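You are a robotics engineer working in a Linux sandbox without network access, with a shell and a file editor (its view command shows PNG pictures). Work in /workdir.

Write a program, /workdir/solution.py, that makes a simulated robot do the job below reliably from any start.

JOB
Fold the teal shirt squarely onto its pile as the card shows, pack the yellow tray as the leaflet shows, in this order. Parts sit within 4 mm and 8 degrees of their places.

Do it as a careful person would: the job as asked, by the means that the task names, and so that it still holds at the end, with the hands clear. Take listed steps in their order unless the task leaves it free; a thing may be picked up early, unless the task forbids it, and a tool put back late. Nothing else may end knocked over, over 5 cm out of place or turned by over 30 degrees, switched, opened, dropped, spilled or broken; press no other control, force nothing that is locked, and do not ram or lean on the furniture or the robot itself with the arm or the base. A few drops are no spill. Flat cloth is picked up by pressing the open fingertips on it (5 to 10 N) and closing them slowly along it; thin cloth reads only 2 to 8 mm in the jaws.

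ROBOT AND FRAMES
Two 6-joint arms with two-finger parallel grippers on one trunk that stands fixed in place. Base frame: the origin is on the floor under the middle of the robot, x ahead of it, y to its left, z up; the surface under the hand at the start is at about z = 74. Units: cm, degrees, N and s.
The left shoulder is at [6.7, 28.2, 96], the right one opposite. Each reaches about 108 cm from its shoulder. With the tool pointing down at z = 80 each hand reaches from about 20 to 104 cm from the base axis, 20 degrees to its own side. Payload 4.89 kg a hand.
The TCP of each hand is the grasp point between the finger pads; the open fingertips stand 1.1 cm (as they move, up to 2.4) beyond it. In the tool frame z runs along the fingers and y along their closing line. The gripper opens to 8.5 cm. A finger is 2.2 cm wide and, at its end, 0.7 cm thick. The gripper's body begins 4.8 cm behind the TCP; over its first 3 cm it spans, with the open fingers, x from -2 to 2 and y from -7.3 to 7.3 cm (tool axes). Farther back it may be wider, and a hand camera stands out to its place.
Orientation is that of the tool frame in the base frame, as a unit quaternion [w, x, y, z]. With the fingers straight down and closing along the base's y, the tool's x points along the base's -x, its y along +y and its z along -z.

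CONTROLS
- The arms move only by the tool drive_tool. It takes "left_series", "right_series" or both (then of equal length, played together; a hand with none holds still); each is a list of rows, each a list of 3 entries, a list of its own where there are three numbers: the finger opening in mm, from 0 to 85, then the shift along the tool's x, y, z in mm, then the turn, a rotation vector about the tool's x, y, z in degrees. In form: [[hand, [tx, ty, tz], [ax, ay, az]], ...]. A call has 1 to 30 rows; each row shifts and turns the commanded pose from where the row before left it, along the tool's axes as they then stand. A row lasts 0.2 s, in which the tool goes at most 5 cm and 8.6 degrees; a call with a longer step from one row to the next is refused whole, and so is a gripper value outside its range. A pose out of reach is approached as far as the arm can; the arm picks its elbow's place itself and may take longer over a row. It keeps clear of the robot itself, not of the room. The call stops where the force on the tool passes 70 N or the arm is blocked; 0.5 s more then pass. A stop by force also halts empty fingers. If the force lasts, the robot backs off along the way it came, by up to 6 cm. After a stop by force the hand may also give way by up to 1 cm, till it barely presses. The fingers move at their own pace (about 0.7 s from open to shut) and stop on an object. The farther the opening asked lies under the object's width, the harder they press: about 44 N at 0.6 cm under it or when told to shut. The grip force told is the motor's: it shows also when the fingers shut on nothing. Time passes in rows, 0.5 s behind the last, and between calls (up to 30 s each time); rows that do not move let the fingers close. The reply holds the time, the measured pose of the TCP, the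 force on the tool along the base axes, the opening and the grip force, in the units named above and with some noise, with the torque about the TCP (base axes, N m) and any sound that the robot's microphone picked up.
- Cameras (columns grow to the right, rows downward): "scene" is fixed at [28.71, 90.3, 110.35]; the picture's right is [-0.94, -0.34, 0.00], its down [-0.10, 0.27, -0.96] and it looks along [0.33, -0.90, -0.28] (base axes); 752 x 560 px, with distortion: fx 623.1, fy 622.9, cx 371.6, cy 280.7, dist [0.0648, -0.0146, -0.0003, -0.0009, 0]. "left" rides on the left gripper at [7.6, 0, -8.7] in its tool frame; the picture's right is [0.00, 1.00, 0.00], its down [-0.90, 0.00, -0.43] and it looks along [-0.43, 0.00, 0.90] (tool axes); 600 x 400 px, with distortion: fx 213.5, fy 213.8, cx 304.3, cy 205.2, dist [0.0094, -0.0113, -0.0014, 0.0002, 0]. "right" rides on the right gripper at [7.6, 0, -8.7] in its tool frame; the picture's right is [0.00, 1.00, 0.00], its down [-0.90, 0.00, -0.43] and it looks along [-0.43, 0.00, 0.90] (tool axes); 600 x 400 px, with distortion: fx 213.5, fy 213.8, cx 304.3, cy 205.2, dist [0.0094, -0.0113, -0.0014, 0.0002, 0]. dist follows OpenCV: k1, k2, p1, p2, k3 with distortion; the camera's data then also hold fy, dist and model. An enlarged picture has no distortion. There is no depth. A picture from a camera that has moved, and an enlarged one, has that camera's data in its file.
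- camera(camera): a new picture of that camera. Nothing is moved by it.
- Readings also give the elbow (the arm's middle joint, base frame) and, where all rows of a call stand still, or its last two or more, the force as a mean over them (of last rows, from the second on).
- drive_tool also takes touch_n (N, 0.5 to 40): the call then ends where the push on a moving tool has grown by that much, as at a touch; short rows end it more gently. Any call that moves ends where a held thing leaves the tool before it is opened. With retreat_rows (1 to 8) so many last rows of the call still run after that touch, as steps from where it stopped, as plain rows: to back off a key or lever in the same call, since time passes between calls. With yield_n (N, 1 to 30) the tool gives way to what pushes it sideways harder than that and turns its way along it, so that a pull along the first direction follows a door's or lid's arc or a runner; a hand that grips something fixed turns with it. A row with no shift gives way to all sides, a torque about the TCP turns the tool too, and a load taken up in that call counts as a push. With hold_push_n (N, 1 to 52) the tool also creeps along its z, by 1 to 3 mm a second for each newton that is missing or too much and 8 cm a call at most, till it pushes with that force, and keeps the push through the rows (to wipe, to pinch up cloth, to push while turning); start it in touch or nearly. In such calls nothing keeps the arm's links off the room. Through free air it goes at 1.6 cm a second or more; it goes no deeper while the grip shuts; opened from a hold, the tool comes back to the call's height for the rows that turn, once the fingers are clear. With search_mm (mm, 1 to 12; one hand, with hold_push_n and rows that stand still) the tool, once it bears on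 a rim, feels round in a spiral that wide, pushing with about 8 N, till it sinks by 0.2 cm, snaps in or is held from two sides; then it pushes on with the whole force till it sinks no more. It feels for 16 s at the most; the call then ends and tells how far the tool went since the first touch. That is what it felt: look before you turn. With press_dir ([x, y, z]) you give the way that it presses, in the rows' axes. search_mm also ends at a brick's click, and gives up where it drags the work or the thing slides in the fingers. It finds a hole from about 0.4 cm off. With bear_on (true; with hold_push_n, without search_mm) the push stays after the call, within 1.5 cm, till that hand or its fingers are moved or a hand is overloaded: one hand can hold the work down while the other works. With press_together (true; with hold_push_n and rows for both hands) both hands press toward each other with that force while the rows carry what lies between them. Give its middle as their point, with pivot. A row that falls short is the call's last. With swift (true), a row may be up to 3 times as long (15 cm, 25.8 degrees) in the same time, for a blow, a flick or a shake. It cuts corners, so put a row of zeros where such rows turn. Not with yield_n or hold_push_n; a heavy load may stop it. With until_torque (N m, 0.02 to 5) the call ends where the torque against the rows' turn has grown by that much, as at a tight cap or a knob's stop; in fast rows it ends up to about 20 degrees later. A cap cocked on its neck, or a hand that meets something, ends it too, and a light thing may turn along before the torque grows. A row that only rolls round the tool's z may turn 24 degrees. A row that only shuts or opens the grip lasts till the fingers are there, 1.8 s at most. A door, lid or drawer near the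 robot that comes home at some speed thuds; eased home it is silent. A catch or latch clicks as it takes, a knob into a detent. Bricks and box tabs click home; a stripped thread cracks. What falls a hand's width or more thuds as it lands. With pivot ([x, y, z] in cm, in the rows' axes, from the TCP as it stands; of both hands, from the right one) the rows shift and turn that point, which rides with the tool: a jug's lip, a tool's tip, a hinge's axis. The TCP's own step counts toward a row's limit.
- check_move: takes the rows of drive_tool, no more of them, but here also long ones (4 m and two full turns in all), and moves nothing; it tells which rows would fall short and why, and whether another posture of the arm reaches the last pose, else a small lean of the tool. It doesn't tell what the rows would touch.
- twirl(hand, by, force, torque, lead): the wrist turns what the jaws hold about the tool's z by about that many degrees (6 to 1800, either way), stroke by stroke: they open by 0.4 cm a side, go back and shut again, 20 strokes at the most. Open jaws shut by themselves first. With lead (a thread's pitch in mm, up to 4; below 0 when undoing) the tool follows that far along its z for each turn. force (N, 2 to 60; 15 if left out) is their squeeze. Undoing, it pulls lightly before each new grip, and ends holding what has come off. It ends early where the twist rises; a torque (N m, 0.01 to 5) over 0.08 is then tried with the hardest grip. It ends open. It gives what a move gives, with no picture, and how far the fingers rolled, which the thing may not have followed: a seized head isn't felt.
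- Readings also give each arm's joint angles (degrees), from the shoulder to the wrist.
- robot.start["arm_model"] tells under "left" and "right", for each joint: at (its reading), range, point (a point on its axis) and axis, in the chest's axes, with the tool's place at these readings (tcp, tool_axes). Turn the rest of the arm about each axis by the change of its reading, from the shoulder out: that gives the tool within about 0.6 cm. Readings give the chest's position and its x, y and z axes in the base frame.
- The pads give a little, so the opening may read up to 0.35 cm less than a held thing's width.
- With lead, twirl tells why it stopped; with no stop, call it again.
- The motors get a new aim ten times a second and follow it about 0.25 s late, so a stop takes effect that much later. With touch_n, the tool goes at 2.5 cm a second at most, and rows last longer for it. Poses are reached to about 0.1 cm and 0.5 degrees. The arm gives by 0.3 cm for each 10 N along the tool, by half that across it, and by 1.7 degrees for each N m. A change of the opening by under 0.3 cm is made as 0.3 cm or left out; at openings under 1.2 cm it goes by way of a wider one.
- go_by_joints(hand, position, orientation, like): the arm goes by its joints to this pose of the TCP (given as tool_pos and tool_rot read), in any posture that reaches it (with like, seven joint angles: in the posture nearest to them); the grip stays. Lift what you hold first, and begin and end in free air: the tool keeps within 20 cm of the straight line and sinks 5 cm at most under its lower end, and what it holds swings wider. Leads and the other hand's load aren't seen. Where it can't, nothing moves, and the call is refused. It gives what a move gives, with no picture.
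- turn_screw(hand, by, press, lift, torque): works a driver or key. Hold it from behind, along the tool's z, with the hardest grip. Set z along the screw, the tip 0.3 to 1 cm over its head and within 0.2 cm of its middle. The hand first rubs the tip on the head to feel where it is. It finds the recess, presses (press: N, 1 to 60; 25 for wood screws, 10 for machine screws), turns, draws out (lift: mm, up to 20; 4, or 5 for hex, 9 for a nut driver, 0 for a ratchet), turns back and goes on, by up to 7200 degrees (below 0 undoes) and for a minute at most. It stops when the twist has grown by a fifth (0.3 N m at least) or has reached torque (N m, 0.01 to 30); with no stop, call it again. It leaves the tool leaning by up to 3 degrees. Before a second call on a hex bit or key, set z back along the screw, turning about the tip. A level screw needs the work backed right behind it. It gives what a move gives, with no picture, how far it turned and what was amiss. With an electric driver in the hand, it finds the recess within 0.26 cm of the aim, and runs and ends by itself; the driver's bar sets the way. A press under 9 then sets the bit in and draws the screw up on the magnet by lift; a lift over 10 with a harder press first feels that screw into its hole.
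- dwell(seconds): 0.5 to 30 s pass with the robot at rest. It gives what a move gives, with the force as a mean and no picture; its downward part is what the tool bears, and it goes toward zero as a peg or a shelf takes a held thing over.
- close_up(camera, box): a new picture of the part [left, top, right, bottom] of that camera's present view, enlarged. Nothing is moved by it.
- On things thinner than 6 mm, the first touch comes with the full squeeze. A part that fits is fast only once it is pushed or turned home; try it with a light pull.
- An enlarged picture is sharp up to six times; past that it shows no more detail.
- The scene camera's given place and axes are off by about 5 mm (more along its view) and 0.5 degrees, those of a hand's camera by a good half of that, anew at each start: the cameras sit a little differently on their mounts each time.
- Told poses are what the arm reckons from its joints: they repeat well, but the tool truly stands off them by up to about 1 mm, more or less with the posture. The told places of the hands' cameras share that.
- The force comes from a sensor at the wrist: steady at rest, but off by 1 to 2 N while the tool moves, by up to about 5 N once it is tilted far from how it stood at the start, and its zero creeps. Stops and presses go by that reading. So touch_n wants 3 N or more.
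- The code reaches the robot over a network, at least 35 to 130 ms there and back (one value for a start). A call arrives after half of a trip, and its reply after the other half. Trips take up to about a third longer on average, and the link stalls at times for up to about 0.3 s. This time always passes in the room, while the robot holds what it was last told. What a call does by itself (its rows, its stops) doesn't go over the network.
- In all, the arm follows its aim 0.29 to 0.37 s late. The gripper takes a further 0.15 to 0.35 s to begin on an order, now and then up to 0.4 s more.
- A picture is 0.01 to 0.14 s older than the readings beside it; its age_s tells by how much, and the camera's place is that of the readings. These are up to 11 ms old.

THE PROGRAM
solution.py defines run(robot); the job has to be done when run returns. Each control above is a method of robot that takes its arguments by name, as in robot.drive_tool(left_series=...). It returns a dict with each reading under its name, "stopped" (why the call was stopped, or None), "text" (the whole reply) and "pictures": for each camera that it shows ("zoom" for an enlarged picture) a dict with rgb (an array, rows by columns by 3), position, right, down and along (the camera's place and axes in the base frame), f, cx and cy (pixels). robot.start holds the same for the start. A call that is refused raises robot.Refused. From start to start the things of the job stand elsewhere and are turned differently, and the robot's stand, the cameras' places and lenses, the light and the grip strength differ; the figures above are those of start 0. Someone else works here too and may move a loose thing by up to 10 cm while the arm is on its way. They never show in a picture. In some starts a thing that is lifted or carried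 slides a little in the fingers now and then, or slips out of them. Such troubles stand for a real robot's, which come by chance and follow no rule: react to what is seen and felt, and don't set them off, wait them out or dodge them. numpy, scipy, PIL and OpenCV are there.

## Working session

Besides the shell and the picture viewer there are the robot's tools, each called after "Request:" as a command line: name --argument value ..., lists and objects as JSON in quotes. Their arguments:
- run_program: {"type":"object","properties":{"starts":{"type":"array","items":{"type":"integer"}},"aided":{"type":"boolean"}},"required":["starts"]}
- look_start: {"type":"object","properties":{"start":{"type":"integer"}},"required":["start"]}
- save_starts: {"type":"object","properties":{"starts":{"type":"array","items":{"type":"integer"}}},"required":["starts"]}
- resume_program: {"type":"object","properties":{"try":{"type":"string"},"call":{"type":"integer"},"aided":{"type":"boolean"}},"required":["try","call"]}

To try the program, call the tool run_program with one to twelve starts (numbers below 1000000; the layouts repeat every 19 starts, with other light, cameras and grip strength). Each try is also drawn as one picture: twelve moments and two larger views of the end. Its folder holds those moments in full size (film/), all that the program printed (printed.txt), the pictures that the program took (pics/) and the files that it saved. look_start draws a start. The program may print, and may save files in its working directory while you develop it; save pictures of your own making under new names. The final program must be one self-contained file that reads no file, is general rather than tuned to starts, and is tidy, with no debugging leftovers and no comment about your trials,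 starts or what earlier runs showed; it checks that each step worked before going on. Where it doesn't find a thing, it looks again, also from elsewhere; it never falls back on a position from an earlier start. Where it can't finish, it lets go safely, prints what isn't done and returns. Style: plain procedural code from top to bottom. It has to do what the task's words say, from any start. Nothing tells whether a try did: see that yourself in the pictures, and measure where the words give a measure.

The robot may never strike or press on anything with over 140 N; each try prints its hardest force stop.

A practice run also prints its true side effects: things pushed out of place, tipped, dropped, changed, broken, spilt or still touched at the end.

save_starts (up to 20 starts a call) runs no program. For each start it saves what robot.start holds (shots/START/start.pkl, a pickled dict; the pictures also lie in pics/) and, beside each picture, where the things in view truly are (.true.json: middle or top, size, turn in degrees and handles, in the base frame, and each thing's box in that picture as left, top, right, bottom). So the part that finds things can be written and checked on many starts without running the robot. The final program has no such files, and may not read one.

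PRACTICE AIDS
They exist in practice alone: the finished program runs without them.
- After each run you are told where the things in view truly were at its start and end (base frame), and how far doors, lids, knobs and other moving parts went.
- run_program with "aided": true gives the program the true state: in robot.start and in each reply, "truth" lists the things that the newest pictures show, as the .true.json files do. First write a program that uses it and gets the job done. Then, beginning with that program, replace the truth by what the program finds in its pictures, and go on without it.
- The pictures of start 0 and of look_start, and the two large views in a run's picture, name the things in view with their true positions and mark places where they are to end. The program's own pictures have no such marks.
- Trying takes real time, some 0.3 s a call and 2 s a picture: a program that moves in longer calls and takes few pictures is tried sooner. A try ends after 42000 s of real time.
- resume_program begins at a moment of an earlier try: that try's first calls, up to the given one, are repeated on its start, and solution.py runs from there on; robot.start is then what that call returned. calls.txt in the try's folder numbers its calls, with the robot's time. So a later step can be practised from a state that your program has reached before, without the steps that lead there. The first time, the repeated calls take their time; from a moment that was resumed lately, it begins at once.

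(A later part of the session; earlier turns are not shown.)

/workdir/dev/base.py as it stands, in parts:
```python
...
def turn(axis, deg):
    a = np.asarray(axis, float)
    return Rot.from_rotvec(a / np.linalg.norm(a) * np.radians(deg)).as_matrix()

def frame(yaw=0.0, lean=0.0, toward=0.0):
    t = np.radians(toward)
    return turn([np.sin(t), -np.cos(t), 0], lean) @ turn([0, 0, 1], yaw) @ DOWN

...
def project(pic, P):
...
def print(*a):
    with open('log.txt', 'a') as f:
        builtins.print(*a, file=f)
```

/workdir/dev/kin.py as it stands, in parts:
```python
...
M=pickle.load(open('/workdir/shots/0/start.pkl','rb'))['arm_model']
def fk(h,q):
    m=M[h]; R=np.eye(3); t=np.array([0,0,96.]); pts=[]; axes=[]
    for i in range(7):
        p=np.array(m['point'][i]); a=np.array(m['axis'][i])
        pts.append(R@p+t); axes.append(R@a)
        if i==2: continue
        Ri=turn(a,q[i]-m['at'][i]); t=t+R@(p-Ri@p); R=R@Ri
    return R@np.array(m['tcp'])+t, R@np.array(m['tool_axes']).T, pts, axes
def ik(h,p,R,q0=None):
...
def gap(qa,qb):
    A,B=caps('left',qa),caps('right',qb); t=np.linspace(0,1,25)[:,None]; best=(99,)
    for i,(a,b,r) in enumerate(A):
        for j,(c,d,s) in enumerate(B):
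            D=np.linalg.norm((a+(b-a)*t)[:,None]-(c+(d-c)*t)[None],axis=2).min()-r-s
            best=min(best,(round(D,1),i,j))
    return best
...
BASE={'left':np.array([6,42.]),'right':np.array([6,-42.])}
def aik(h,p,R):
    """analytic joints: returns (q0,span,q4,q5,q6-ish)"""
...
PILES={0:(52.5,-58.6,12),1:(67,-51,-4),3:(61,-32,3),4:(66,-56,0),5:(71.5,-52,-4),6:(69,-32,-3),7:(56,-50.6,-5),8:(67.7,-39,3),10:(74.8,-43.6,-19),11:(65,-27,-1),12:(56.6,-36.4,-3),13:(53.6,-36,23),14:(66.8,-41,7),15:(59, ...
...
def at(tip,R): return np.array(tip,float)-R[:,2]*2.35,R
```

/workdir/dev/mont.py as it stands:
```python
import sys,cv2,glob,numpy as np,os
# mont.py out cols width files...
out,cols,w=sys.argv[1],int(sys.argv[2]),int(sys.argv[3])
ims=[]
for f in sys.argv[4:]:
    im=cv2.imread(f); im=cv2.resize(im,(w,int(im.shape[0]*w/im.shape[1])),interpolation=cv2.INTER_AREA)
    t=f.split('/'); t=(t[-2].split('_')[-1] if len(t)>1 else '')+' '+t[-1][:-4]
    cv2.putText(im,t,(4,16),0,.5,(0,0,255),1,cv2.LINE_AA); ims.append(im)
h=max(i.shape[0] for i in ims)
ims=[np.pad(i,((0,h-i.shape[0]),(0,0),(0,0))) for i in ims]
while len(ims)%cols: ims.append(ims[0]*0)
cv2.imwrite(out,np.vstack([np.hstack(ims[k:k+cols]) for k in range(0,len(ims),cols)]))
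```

View /workdir/tmp/m.png

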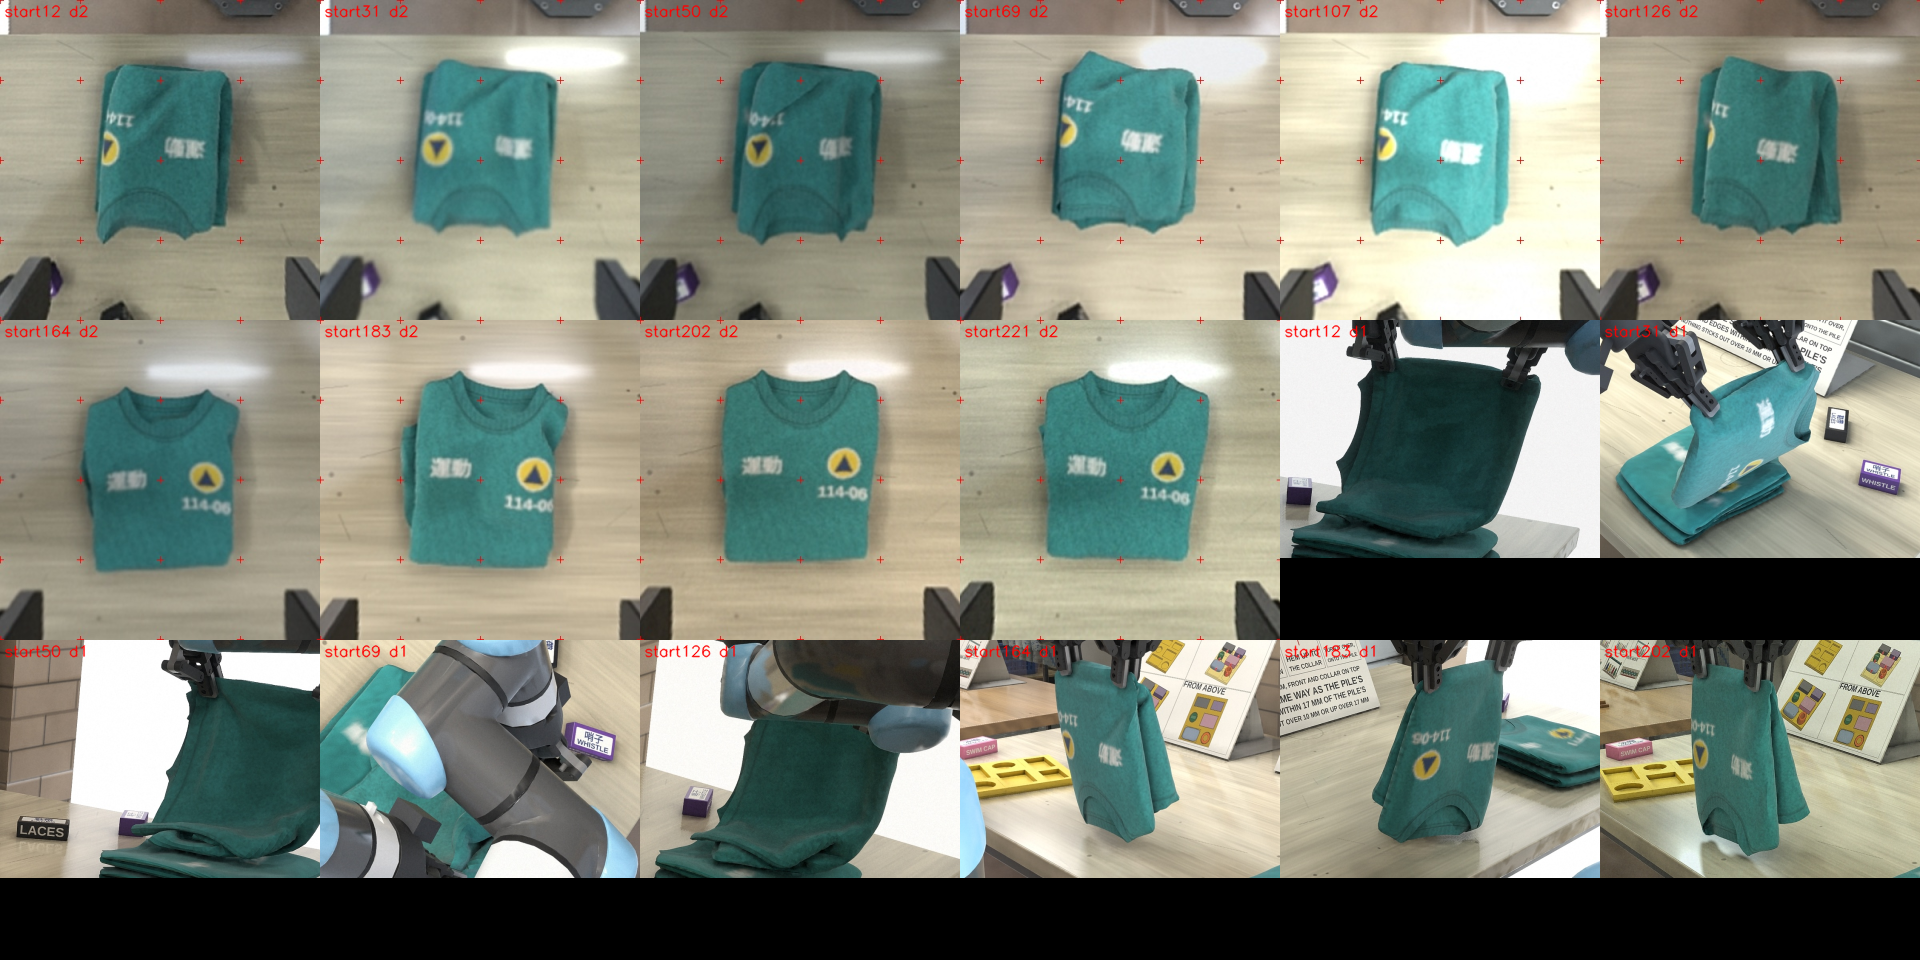

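```bash
cd /workdir; cat > tmp/t3.py <<'E'
import sys; sys.path.insert(0,'/workdir/dev')
from kin import *
print(M['left']['range'], M['right']['range'])
def hand(theta,tilt,lean,side):
    return turn([0,0,1],theta)@turn([0,1,0],-tilt)@turn([1,0,0],-side*lean)@frame(90)
# start poses
import itertools
for (x,y) in [(55,0),(62,-12)]:
  res=[]
  for tl,ll,tr,lr in itertools.product((20,30,40),(-10,0,10,20),(-10,-20,-30),(-10,0,10,20)):
    qa,ea=ik('left',*at([x,y-6.5,75],hand(0,tl,ll,-1))); qb,eb=ik('right',*at([x,y+6.5,75],hand(0,tr,lr,1)))
    if ea+eb<.1: res.append((float(gap(qa,qb)[0]),gap(qa,qb)[1:],tl,ll,tr,lr))
  for tl in (20,30,40):
    for tr in (-10,-20,-30):
      print(x,y,sorted([r for r in res if r[2]==tl and r[4]==tr])[-2:], [r[:2] for r in res if r[2:]==(tl,0,tr,0)])
E
python3 tmp/t3.py; python3 - <<'E'
import cv2
a=cv2.imread('/workdir/runs/010_start31/d1.jpg'); print(a.shape)
E
python3 dev/mont.py tmp/m.png 3 620 runs/010_start164/film/0[5-9]* runs/010_start183/film/09*
```

```text
[[-170.0, 170.0], [-95.0, 112.0], [0.0, 0.0], [2.0, 164.0], [-66.0, 273.0], [-170.0, 170.0], [-175.0, 175.0]] [[-170.0, 170.0], [-95.0, 112.0], [0.0, 0.0], [2.0, 164.0], [-66.0, 273.0], [-170.0, 170.0], [-175.0, 175.0]]
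55 0 [(-0.1, (2, 1), 20, -10, -10, 10), (0.3, (0, 1), 20, -10, -10, 20)] [(-0.6, (2, 1))]
55 0 [(3.1, (2, 0), 20, -10, -20, 20), (3.2, (0, 0), 20, 20, -20, 20)] [(1.6, (4, 6))]
55 0 [(3.9, (4, 6), 20, 10, -30, 0), (4.0, (2, 0), 20, 0, -30, 10)] [(2.7, (4, 6))]
55 0 [(2.7, (0, 1), 30, 0, -10, 10), (3.6, (0, 1), 30, -10, -10, 20)] [(1.6, (4, 6))]
55 0 [(5.6, (2, 0), 30, 0, -20, 20), (6.4, (0, 1), 30, 20, -20, 20)] [(2.7, (4, 6))]
55 0 [(6.7, (2, 0), 30, 10, -30, 10), (7.0, (2, 0), 30, 20, -30, 10)] [(3.9, (4, 6))]
55 0 [(5.3, (0, 1), 40, 0, -10, 20), (5.3, (4, 6), 40, -10, -10, 20)] [(2.7, (4, 6))]
55 0 [(8.2, (0, 4), 40, 10, -20, 20), (9.1, (7, 7), 40, 20, -20, 20)] [(3.9, (4, 6))]
55 0 [(8.9, (4, 6), 40, 0, -30, 20), (9.1, (4, 6), 40, 20, -30, 10)] [(5.3, (4, 6))]
62 -12 [(-1.6, (2, 1), 20, 0, -10, 0), (-1.0, (2, 1), 20, -10, -10, 10)] [(-1.6, (2, 1))]
62 -12 [(1.4, (2, 0), 20, 0, -20, 0), (2.3, (2, 0), 20, -10, -20, 10)] [(1.4, (2, 0))]
62 -12 [(3.3, (4, 6), 20, -10, -30, 10), (3.5, (0, 0), 20, 20, -30, 10)] [(2.7, (4, 6))]
62 -12 [(2.2, (0, 1), 30, -10, -10, 20), (2.3, (4, 6), 30, -10, -10, 10)] [(1.6, (4, 6))]
62 -12 [(4.7, (2, 0), 30, -10, -20, 20), (5.0, (0, 1), 30, 10, -20, 20)] [(2.7, (4, 6))]
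62 -12 [(6.1, (4, 6), 30, 20, -30, 0), (6.8, (2, 0), 30, 20, -30, 10)] [(3.9, (4, 6))]
62 -12 [(5.1, (0, 1), 40, 20, -10, 20), (5.2, (0, 4), 40, -10, -10, 20)] [(2.7, (4, 6))]
62 -12 [(8.1, (0, 1), 40, 20, -20, 10), (8.7, (0, 0), 40, 20, -20, 20)] [(3.9, (4, 6))]
62 -12 [(9.0, (0, 7), 40, 20, -30, 20), (9.1, (4, 6), 40, 20, -30, 10)] [(5.3, (4, 6))]
(561, 752, 3)
```

View /workdir/tmp/m.png

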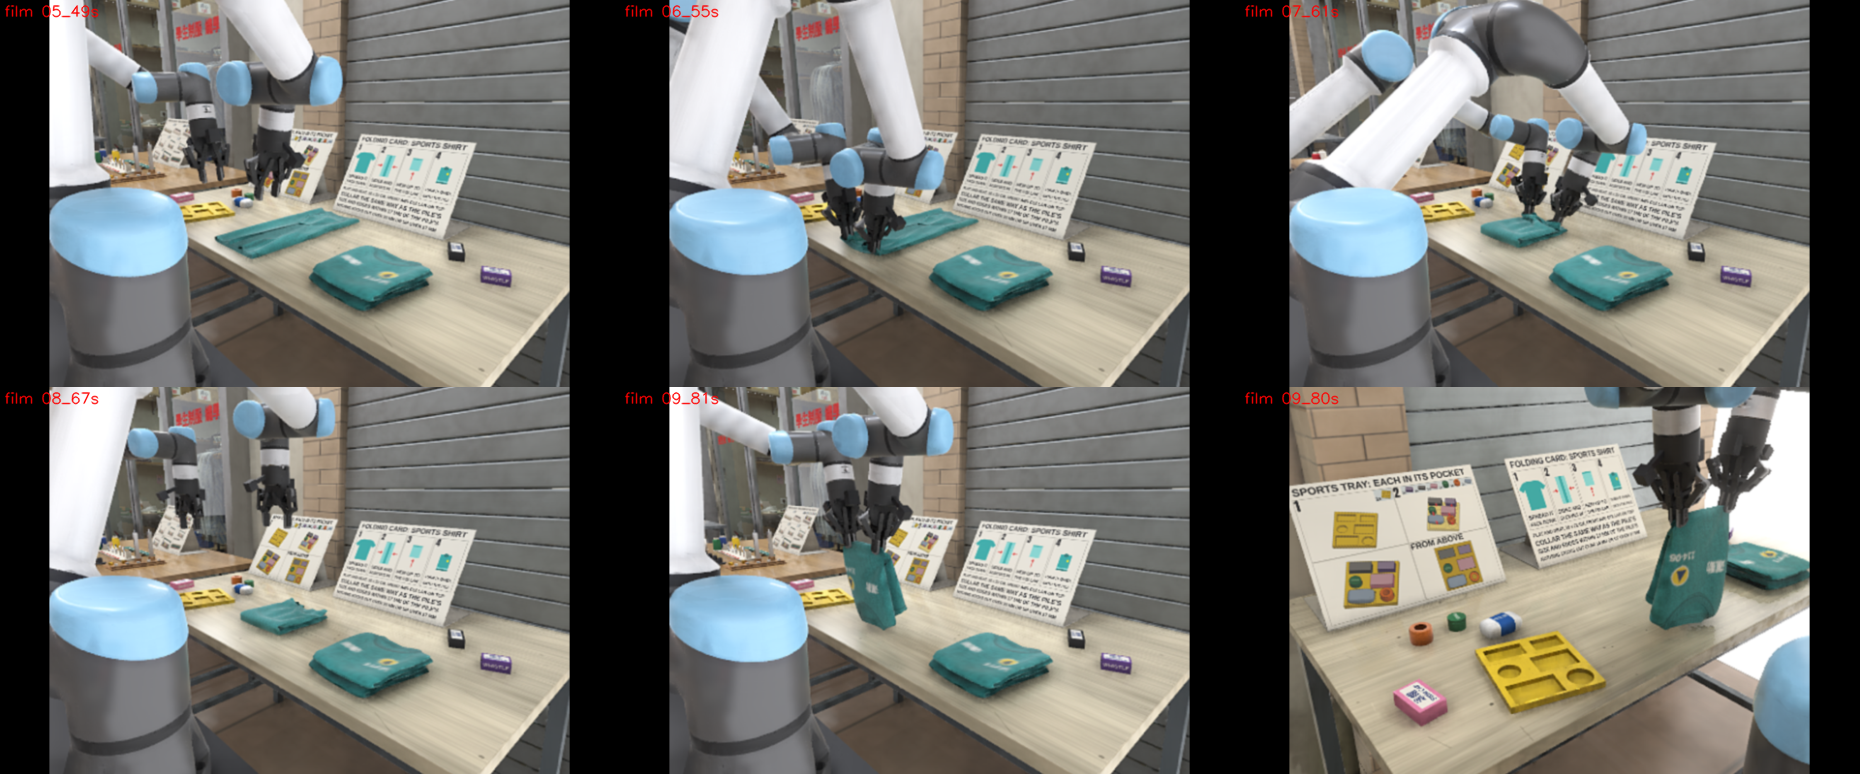

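```bash
cd /workdir; cat > tmp/t3.py <<'E'
import sys; sys.path.insert(0,'/workdir/dev')
from kin import *
def hand(theta,tilt,lean,side):
    return turn([0,0,1],theta)@turn([0,1,0],-tilt)@turn([1,0,0],-side*lean)@frame(90)
PILES[2]=(67,-38,0); PILES[9]=(65,-42,0)
for k,(x,y,a) in sorted(PILES.items()):
    Z=turn([0,0,1],a); out=[]
    for lean,tilt in ((12,45),(12,65),(25,45),(25,65),(35,50),(35,65),(45,50),(45,70)):
        R=hand(-180+a,-tilt,lean,-1)
        for s in np.arange(-3,40,.25):
            tip=np.array([x,y,78.2+21])+Z@[9.5,6.7+s,0]
            if aik('left',tip-R[:,2]*2.35,R)<81.0: break
        out.append(s)
    out2=[]
    for lean,tilt in ((12,25),(25,25),(35,25),(25,45),(35,45)):
        R=hand(-180+a,-tilt,lean,-1)
        for s in np.arange(-3,40,.25):
            tip=np.array([x,y,78.2+2])+Z@[-10,6.7+s,0]
            if aik('left',tip-R[:,2]*2.35,R)<81.0: break
        out2.append(s)
    print(k,(x,y,a),np.round(out).astype(int),np.round(out2).astype(int))
x,y=58,-8
for th,tl,ll,tr,lr,z,px,py in [(0,35,12,-25,12,75,0,0),(0,35,12,-25,12,97,6,0),(-20,35,12,-25,12,98,6,0),(-45,30,12,-20,12,99,6,-2),(-70,20,12,-10,12,99,6,-5),(-90,10,12,-10,12,99,6,-8),(-120,-10,20,-15,12,100,6,-12),(-150,-35,25,-25,12,100,8,-18),(-180,-60,35,-40,12,100,12,-28),(-180,-45,35,-30,12,90,2,-28),(-180,-35,25,-25,12,80,-6,-28)]:
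    e=turn([0,0,1],th)[:,1]; c=np.array([x+px,y+py,z])
    qa,ea=ik('left',*at(c-6.7*e,hand(th,tl,ll,-1))); qb,eb=ik('right',*at(c+6.7*e,hand(th,tr,lr,1)))
    print(th,qa.round().astype(int),qb.round().astype(int),round(ea,1),round(eb,1),float(gap(qa,qb)[0]),gap(qa,qb)[1:])
E
python3 tmp/t3.py
```

```text
0 (52.5, -58.6, 12) [ 8  8  4  4  1  2 -2  0] [ 5  0 -3  0 -2]
1 (67, -51, -4) [11  8  7  5  4  3  3  3] [-2 -3 -3 -3 -3]
2 (67, -38, 0) [-3 -3 -3 -3 -3 -3 -3 -3] [-3 -3 -3 -3 -3]
3 (61, -32, 3) [-3 -3 -3 -3 -3 -3 -3 -3] [-3 -3 -3 -3 -3]
4 (66, -56, 0) [14 12 10  9  7  7  6  6] [ 4 -1 -3 -2 -3]
5 (71.5, -52, -4) [16 13 12 10 10  8  9  8] [ 2 -2 -3 -3 -3]
6 (69, -32, -3) [-3 -3 -3 -3 -3 -3 -3 -3] [-3 -3 -3 -3 -3]
7 (56, -50.6, -5) [ 2  1 -2 -3 -3 -3 -3 -3] [-3 -3 -3 -3 -3]
8 (67.7, -39, 3) [-2 -3 -3 -3 -3 -3 -3 -3] [-3 -3 -3 -3 -3]
9 (65, -42, 0) [ 0 -2 -3 -3 -3 -3 -3 -3] [-3 -3 -3 -3 -3]
10 (74.8, -43.6, -19) [22 12 20 11 18 14 25 22] [-3 -3 -3 -3 -3]
11 (65, -27, -1) [-3 -3 -3 -3 -3 -3 -3 -3] [-3 -3 -3 -3 -3]
12 (56.6, -36.4, -3) [-3 -3 -3 -3 -3 -3 -3 -3] [-3 -3 -3 -3 -3]
13 (53.6, -36, 23) [-3 -3 -3 -3 -3 -3 -3 -3] [-3 -3 -3 -3 -3]
14 (66.8, -41, 7) [ 0 -2 -3 -3 -3 -3 -3 -3] [-3 -3 -3 -3 -3]
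15 (59, -54, -4) [8 6 4 2 1 0 0 0] [-2 -3 -3 -3 -3]
16 (74, -40.6, -6) [ 7  3  3  0  0 -1  0  0] [-3 -3 -3 -3 -3]
17 (71.6, -51.4, 9) [12 11  8  7  5  5  4  4] [ 4  0 -3 -1 -3]
18 (64, -53.7, 10) [10  9  5  5  2  2  0  1] [ 3 -2 -3 -2 -3]
0 [ 49  53   0  82 150 124 138] [ 26  52   0  66  91  90 -66] 0.0 0.0 7.9 (4, 6)
0 [ 45  41   0  68 126 123 134] [ 25  53   0  31  57  91 -68] 0.0 0.0 -5.1 (2, 0)
-20 [ 44  34   0  82 144 115 111] [ 21  55   0  26  55  84 -54] 0.0 0.0 -0.0 (2, 7)
-45 [ 40  28   0  88 147 100  86] [ 16  47   0  41  67  79 -33] 0.0 0.0 7.0 (2, 7)
-70 [ 38  28   0  83 134  90  60] [ 12  39   0  54  80  82 -10] 0.0 0.0 5.4 (8, 6)
-90 [ 38  31   0  75 121  90  40] [ 6 34  0 64 86 79  4] 0.0 0.0 3.9 (8, 6)
-120 [ 43  33   0  72 123 104   9] [ -3  23   0  81 100  71  25] 0.0 0.0 4.4 (8, 6)
-150 [ 46  37   0  76 150 114 -30] [-14  13   0 101 123  64  46] 0.0 0.0 5.8 (8, 6)
-180 [ 40  52   0  70 188  91 -71] [-24   8   0 119 160  64  70] 0.0 0.0 8.7 (3, 6)
-180 [ 44  49   0  84 187  89 -61] [-27   6   0 133 161  66  64] 0.0 0.0 8.4 (8, 6)
-180 [ 50  52   0  87 180  98 -50] [-32  12   0 146 174  67  58] 0.0 0.0 5.8 (8, 6)
```

```bash
cd /workdir; cat >> dev/kin.py <<'E'
def hand(theta,tilt,lean,side):
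    return turn([0,0,1],theta)@turn([0,1,0],-tilt)@turn([1,0,0],-side*lean)@frame(90)
def acaps(h,p,R):
    sg=1 if h=='left' else -1
    W=p-R[:,2]*24.2; d=W[:2]-BASE[h]; D=np.linalg.norm(d)
    hd=np.arctan2(d[1],d[0])+sg*np.arcsin(min(1,13.4/D))
    e=np.array([np.cos(hd),np.sin(hd),0]); n=np.array([-e[1],e[0],0])
    a=np.cross(R[:,2],n); a/=np.linalg.norm(a)
    B=np.r_[BASE[h],96]; w2=W-10*a; u=(w2-B)@e; z=w2[2]-96; span=np.hypot(u,z)
    al=np.arctan2(z,u)+np.arccos(np.clip((42.5**2+span**2-39.2**2)/(2*42.5*span),-1,1))
    E=B+42.5*(np.cos(al)*e+[0,0,np.sin(al)]); w1=B+u*e+[0,0,z]
    return span,[(E,w1,4.6),(w1,w2-sg*n*1.5,4.6),(w2,W+a*1.5,4.6),(W-R[:,2]*1.5,p-R[:,2]*9,4.4),(p-R[:,2]*7+R[:,1]*4,p-R[:,2]*7-R[:,1]*4,2.5),(p-R[:,2]*8,p+R[:,2]*1,1.6),(p+R@[7.6,0,-8.7],p+R@[4,0,-12],2.2),(B-sg*n*13.8,E-sg*n*13.8,6.0),(p+R@[-5,0,-11],p+R@[0,0,-11],1.8)]
T=np.linspace(0,1,21)[None,:,None]
def agap(A,B):
    P=np.array([c[0] for c in A])[:,None]*(1-T)+np.array([c[1] for c in A])[:,None]*T
    Q=np.array([c[0] for c in B])[:,None]*(1-T)+np.array([c[1] for c in B])[:,None]*T
    D=np.linalg.norm(P[:,None,:,None]-Q[None,:,None,:],axis=-1).min((2,3))-np.array([c[2] for c in A])[:,None]-np.array([c[2] for c in B])[None]
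    i=np.unravel_index(D.argmin(),D.shape)
    return round(float(D.min()),1),int(i[0]),int(i[1])
E
cat > tmp/t3.py <<'E'
import sys; sys.path.insert(0,'/workdir/dev')
from kin import *
for h in ('left','right'):
    p,R=np.array([60,0,85.]),frame(10,20,30); q,_=ik(h,p,R); _,_,pts,ax=fk(h,q); print(np.array(pts)); print(np.array([c[0] for c in acaps(h,p,R)[1]])[[0,1,2,3,7]])
def st(c,th,tl,ll,tr,lr):
    e=turn([0,0,1],th)[:,1]; c=np.array(c,float)
    sa,A=acaps('left',*at(c-6.7*e,hand(th,tl,ll,-1))); sb,B=acaps('right',*at(c+6.7*e,hand(th,tr,lr,1)))
    return round(sa),round(sb),agap(A,B)
for x,y in [(48,0),(55,6),(55,-5),(61,-15),(61,-5),(48,-15)]:
    print(x,y)
    for z,th,tl,ll,tr,lr in [(75,0,30,12,-25,12),(86,0,45,12,-25,12),(97,0,60,12,-20,12),(98,-22,50,12,-20,12),(99,-45,35,12,-15,12),(99,-70,20,12,-15,12),(99,-90,10,15,-15,12)]:
        print('   ',th,st((x,y,z),th,tl,ll,tr,lr),end='')
    print()
E
python3 tmp/t3.py
```

```text
[[  6.    42.    96.  ]
 [ -1.47  30.4   96.  ]
 [ -1.47  30.4   96.  ]
 [ 25.94  28.31 130.95]
 [ 51.43  11.88 106.11]
 [ 44.54   1.2  106.11]
 [ 55.79  -2.44  98.35]]
[[ 26.32  28.9  130.95]
 [ 51.8   12.47 106.1 ]
 [ 44.54   1.21 106.1 ]
 [ 52.39  -4.39 109.15]
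 [ -1.48  30.4   96.  ]]
[[  6.   -42.    96.  ]
 [ -0.07 -29.6   96.  ]
 [ -0.07 -29.6   96.  ]
 [ 25.39 -31.72 132.4 ]
 [ 49.98 -19.68 104.33]
 [ 44.39  -8.27 104.33]
 [ 55.79  -2.43  98.35]]
[[ 25.71 -32.35 132.39]
 [ 50.29 -20.31 104.33]
 [ 44.39  -8.27 104.33]
 [ 52.39  -4.39 109.15]
 [ -0.07 -29.61  96.  ]]
48 0
    0 (50, 66, (5.3, 0, 1))    0 (48, 68, (8.2, 0, 4))    0 (48, 70, (7.0, 3, 7))    -22 (42, 70, (9.0, 4, 6))    -45 (40, 68, (7.0, 4, 6))    -70 (43, 65, (6.0, 4, 6))    -90 (44, 61, (5.1, 8, 6))
55 6
    0 (49, 75, (4.9, 2, 0))    0 (47, 77, (5.5, 3, 7))    0 (46, 79, (2.3, 3, 7))    -22 (40, 79, (4.9, 2, 7))    -45 (40, 77, (7.0, 4, 6))    -70 (43, 73, (6.0, 4, 6))    -90 (44, 69, (5.1, 8, 6))
55 -5
    0 (58, 68, (5.9, 0, 1))    0 (56, 70, (8.6, 0, 4))    0 (56, 72, (7.8, 3, 7))    -22 (50, 73, (6.5, 3, 7))    -45 (48, 71, (7.0, 4, 6))    -70 (50, 68, (6.0, 4, 6))    -90 (51, 64, (5.1, 8, 6))
61 -15
    0 (70, 67, (5.8, 0, 1))    0 (68, 69, (8.1, 2, 0))    0 (67, 71, (8.6, 2, 0))    -22 (61, 73, (5.4, 3, 7))    -45 (59, 71, (7.0, 4, 6))    -70 (61, 69, (6.0, 4, 6))    -90 (61, 66, (5.1, 8, 6))
61 -5
    0 (62, 73, (4.7, 2, 0))    0 (59, 75, (5.7, 2, 0))    0 (59, 76, (5.9, 2, 0))    -22 (53, 77, (3.1, 3, 7))    -45 (51, 76, (7.0, 4, 6))    -70 (54, 73, (6.0, 4, 6))    -90 (55, 69, (5.1, 8, 6))
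48 -15
    0 (64, 56, (3.3, 0, 1))    0 (62, 59, (7.3, 0, 4))    0 (62, 61, (6.3, 1, 7))    -22 (56, 62, (5.2, 3, 7))    -45 (53, 61, (7.0, 4, 6))    -70 (54, 59, (6.0, 4, 6))    -90 (55, 55, (5.1, 8, 6))
```

```bash
cd /workdir; python3 - <<'E'
import json,glob,pickle
for n in (0,2,9,12):
    for f in sorted(glob.glob(f'shots/{n}/pics/*.true.json')):
        d=json.load(open(f))
        d=d if isinstance(d,list) else d.get('things',d)
        print(n,f.split('/')[-1],[t['name'] for t in d])
d=json.load(open('shots/12/pics/000_scene.true.json'))
for t in (d if isinstance(d,list) else d['things']): print(t)
s=pickle.load(open('shots/12/start.pkl','rb')); print(s.keys()); print({k:(v if k!='rgb' else 0) for k,v in s['pictures']['left'].items()})
E
```

```text
0 000_left.true.json ['teal sports shirt', 'sports tray', 'sock roll', 'wristband', 'pin tin', 'swim cap box', 'lace packet', 'whistle box', 'tray leaflet']
0 000_right.true.json ['teal sports shirt', 'sports tray', 'sock roll', 'wristband', 'pin tin', 'swim cap box', 'lace packet', 'whistle box', 'tray leaflet']
0 000_scene.true.json ['teal sports shirt', 'sports tray', 'sock roll', 'wristband', 'pin tin', 'swim cap box', 'lace packet', 'whistle box', 'tray leaflet']
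2 000_left.true.json ['teal sports shirt', 'sports tray', 'sock roll', 'wristband', 'pin tin', 'swim cap box', 'lace packet', 'whistle box']
2 000_right.true.json ['teal sports shirt', 'sports tray', 'sock roll', 'wristband', 'pin tin', 'swim cap box', 'lace packet', 'whistle box']
2 000_scene.true.json ['teal sports shirt', 'sports tray', 'sock roll', 'wristband', 'pin tin', 'swim cap box', 'lace packet', 'whistle box']
9 000_left.true.json ['teal sports shirt', 'sports tray', 'sock roll', 'wristband', 'pin tin', 'swim cap box', 'lace packet', 'whistle box']
9 000_right.true.json ['teal sports shirt', 'sports tray', 'sock roll', 'wristband', 'pin tin', 'swim cap box', 'lace packet', 'whistle box']
9 000_scene.true.json ['teal sports shirt', 'sports tray', 'sock roll', 'wristband', 'pin tin', 'swim cap box', 'lace packet', 'whistle box']
12 000_left.true.json ['teal sports shirt', 'sports tray', 'sock roll', 'wristband', 'pin tin', 'swim cap box', 'lace packet', 'whistle box', 'folded sports shirt', 'folded sports shirt', 'tray leaflet']
12 000_right.true.json ['teal sports shirt', 'sports tray', 'sock roll', 'wristband', 'pin tin', 'swim cap box', 'lace packet', 'whistle box', 'folded sports shirt', 'folded sports shirt', 'tray leaflet']
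12 000_scene.true.json ['teal sports shirt', 'sports tray', 'sock roll', 'wristband', 'pin tin', 'swim cap box', 'lace packet', 'whistle box', 'folded sports shirt', 'folded sports shirt', 'tray leaflet']
{'name': 'teal sports shirt', 'centre': [67.4, 0.0, 74.2], 'corners': [[44.2, -16.7, 74.2], [78.9, -25.3, 74.3], [78.9, 25.2, 74.3], [44.3, 16.6, 74.2]], 'top_z': 74.8, 'own_corners': [[44.2, -16.7, 74.2], [44.3, 16.6, 74.2], [78.9, 25.2, 74.3], [78.9, -25.3, 74.3]], 'lies_open': 1.0, 'neck': [87.7, 0.0, 74.2], 'box': [311, 228, 628, 361]}
{'name': 'sports tray', 'centre': [54.2, 35.5, 74.6], 'size': [17.0, 18.6, 1.3], 'yaw': -104.0, 'tilt': 0, 'foot_top_z': [74.0, 75.3], 'box': [305, 341, 512, 467]}
{'name': 'sock roll', 'centre': [69.5, 33.0, 75.7], 'size': [8.2, 4.6, 3.4], 'yaw': -87.0, 'tilt': 0, 'foot_top_z': [74.0, 77.4], 'box': [295, 322, 352, 365]}
{'name': 'wristband', 'centre': [76.2, 47.0, 75.6], 'size': [4.4, 4.4, 3.2], 'yaw': -166.0, 'tilt': 0, 'foot_top_z': [74.0, 77.2], 'box': [192, 353, 230, 391]}
{'name': 'pin tin', 'centre': [76.7, 39.0, 75.3], 'size': [3.8, 3.8, 2.6], 'yaw': 173.0, 'tilt': 0, 'foot_top_z': [74.0, 76.6], 'box': [240, 333, 269, 362]}
{'name': 'swim cap box', 'centre': [57.2, 56.2, 75.3], 'size': [7.5, 4.8, 2.6], 'yaw': 8.0, 'tilt': 0, 'foot_top_z': [74.0, 76.6], 'box': [221, 437, 311, 509]}
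{'name': 'lace packet', 'centre': [83.7, -42.2, 75.2], 'size': [7.0, 3.6, 2.4], 'yaw': -150.0, 'tilt': 0, 'foot_top_z': [74.0, 76.4], 'box': [475, 194, 507, 210]}
{'name': 'whistle box', 'centre': [76.5, -54.4, 75.3], 'size': [5.6, 3.4, 2.6], 'yaw': -66.0, 'tilt': 0, 'foot_top_z': [74.0, 76.6], 'box': [534, 186, 550, 204]}
{'name': 'folded sports shirt', 'centre': [56.6, -36.4, 77.1], 'size': [18.9, 22.9, 2.1], 'yaw': -93.0, 'tilt': 0, 'foot_top_z': [76.1, 78.2], 'box': [537, 202, 668, 247]}
{'name': 'folded sports shirt', 'centre': [56.5, -36.4, 75.0], 'size': [18.9, 22.9, 2.1], 'yaw': -96.0, 'tilt': 0, 'foot_top_z': [73.8, 76.2], 'box': [536, 227, 669, 260]}
{'name': 'tray leaflet', 'centre': [99.8, 38.8, 87.3], 'size': [42.0, 19.3, 26.5], 'yaw': -91.0, 'tilt': 0, 'foot_top_z': [74.0, 100.5], 'box': [-14, 118, 291, 391]}
dict_keys(['stopped', 'text', 'time_s', 'left_tool_pos', 'left_tool_rot', 'left_force', 'left_wrist_torque', 'left_opening', 'left_finger_force', 'left_joint angles', 'left_elbow', 'right_tool_pos', 'right_tool_rot', 'right_force', 'right_wrist_torque', 'right_opening', 'right_finger_force', 'right_joint angles', 'right_elbow', 'chest position', 'chest axes', 'pictures', 'arm_model'])
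{'position': array([ 55.96,  47.71, 113.7 ]), 'right': array([3.0e-04, 1.0e+00, 1.3e-03]), 'down': array([ 9.029e-01, -9.000e-04,  4.297e-01]), 'along': array([ 0.4297,  0.0011, -0.9029]), 'f': 213.5, 'cx': 304.3, 'cy': 205.2, 'fy': 213.8, 'dist': array([ 0.0094, -0.0113, -0.0014,  0.0002,  0.    ]), 'model': 'radial', 'age_s': 0.024, 'rgb': 0}
```

```bash
cd /workdir; cat runs/010_start12/pics/0*_right.json | head -c 900; echo; cat > dev/view.py <<'E'
import json, cv2, numpy as np
def load(png):
    j=json.load(open(png[:-4]+'.json'))
    pic={k:(np.array(v) if isinstance(v,list) else v) for k,v in j.items()}
    pic['rgb']=cv2.imread(png)[:,:,::-1].copy()
    return pic
E
cat > tmp/v1.py <<'E'
import sys,glob; sys.path.insert(0,'/workdir/dev')
from base import *
from view import load
from builtins import print
def teal(im):
    f=im.astype(np.float32); return np.minimum(f[...,1],f[...,2])-f[...,0]
ims=[]
pic=load('/workdir/shots/12/pics/000_scene.png')
for f,c,a,z,h in [('/workdir/shots/12/pics/000_right.png',(67.4,0),0,74.3,30),('/workdir/shots/13/pics/000_right.png',(62.4,0),0,74.3,30),(sorted(glob.glob('/workdir/runs/008_start50/pics/*right.png'))[-1],(56.6,-36.4),-3,77.6,15),(sorted(glob.glob('/workdir/runs/008_start69/pics/*right.png'))[-1],(56.6,-36.4),-3,77.6,15)]:
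    pic=load(f); res=h/240
    g=np.arange(-h,h,res); U,V=np.meshgrid(g,g,indexing='ij'); Z=turn([0,0,1],a)
    P=np.stack([U,V,0*U],-1)@Z.T+[c[0],c[1],z]
    uv=np.nan_to_num(project(pic,P),nan=-9).astype(np.float32)
    im=cv2.remap(pic['rgb'],uv[...,0],uv[...,1],cv2.INTER_CUBIC)
    t=teal(im); m=(t>0.5*np.median(t[200:280,200:280])).astype(np.uint8)
    cs,_=cv2.findContours(m,cv2.RETR_EXTERNAL,cv2.CHAIN_APPROX_NONE); cc=max(cs,key=cv2.contourArea)
    ap=cv2.approxPolyDP(cc,0.25/res,True)[:,0]
    print([(round(float(g[p[1]]),1),round(float(g[p[0]]),1)) for p in ap])
    cv2.polylines(im,[ap],True,(255,0,0)); ims.append(im)
cv2.imwrite('/workdir/tmp/m.png',np.hstack(ims)[:,:,::-1])
E
python3 tmp/v1.py
```

```text
{"position": [47.7, -8.71, 116.46], "right": [0.0005, 1.0, 0.0027], "down": [0.9027, -0.0017, 0.4303], "along": [0.4303, 0.0023, -0.9027], "f": 213.5, "cx": 304.3, "cy": 205.2, "fy": 213.8, "dist": [0.0094, -0.0113, -0.0014, 0.0002, 0], "model": "radial", "age_s": 0.035}{"position": [52.31, 0.16, 111.93], "right": [0.0039, 1.0, 0.0025], "down": [0.9052, -0.0045, 0.425], "along": [0.425, 0.0006, -0.9052], "f": 213.5, "cx": 304.3, "cy": 205.2, "fy": 213.8, "dist": [0.0094, -0.0113, -0.0014, 0.0002, 0], "model": "radial", "age_s": 0.024}{"position": [45.87, -36.25, 115.08], "right": [0.0025, 1.0, 0.0011], "down": [0.9026, -0.0027, 0.4304], "along": [0.4304, -0.0001, -0.9026], "f": 213.5, "cx": 304.3, "cy": 205.2, "fy": 213.8, "dist": [0.0094, -0.0113, -0.0014, 0.0002, 0], "model": "radial", "age_s": 0.041}
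[(-23.0, -16.1), (2.4, -16.1), (2.8, -17.0), (1.6, -20.0), (9.2, -25.0), (10.6, -25.1), (15.2, -17.4), (19.6, -6.6), (20.8, -4.9), (19.8, -3.0), (19.4, -1.2), (19.5, 2.2), (20.6, 5.5), (19.8, 6.8), (18.2, 10.6), (17.8, 10.9), (15.0, 10.1), (9.0, 10.1), (8.1, 10.6), (8.1, 13.9), (10.4, 15.8), (11.6, 18.1), (13.6, 20.2), (10.4, 25.6), (9.2, 25.4), (1.6, 20.6), (2.9, 17.2), (2.5, 16.6), (-23.1, 16.4)]
[(-23.8, -17.1), (2.4, -17.1), (2.6, -17.9), (1.5, -20.4), (1.5, -21.2), (9.8, -26.4), (10.9, -25.9), (10.9, -24.4), (8.8, -22.5), (8.8, -19.9), (9.2, -19.4), (10.2, -19.2), (14.5, -19.4), (16.5, -16.0), (20.0, -6.9), (21.0, -5.6), (20.1, -4.1), (19.5, -1.5), (19.8, 2.5), (20.9, 5.0), (19.9, 6.2), (17.4, 12.6), (15.0, 12.2), (9.2, 12.2), (8.8, 12.6), (8.8, 15.5), (11.0, 17.4), (11.1, 18.1), (13.2, 20.8), (10.2, 25.5), (9.4, 25.4), (1.2, 20.2), (2.8, 16.8), (2.5, 16.4), (-23.9, 16.2)]
[(-10.9, -8.1), (-10.2, -8.5), (-7.2, -8.8), (8.1, -8.7), (9.0, -5.9), (10.0, -4.8), (8.9, -0.8), (9.1, 2.2), (9.9, 5.2), (9.1, 6.1), (8.2, 8.5), (6.9, 9.1), (-8.9, 8.6), (-10.9, 8.1), (-11.8, 4.2), (-12.1, -3.0), (-11.9, -6.2)]
[(-11.2, -6.4), (-10.2, -8.1), (-8.8, -8.4), (8.2, -8.7), (9.2, -5.9), (10.2, -4.8), (9.2, -0.8), (9.3, 1.6), (10.2, 5.1), (9.4, 6.1), (8.8, 8.1), (7.2, 8.9), (-8.2, 8.7), (-10.4, 8.2), (-10.9, 7.1), (-11.6, 0.9)]
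```

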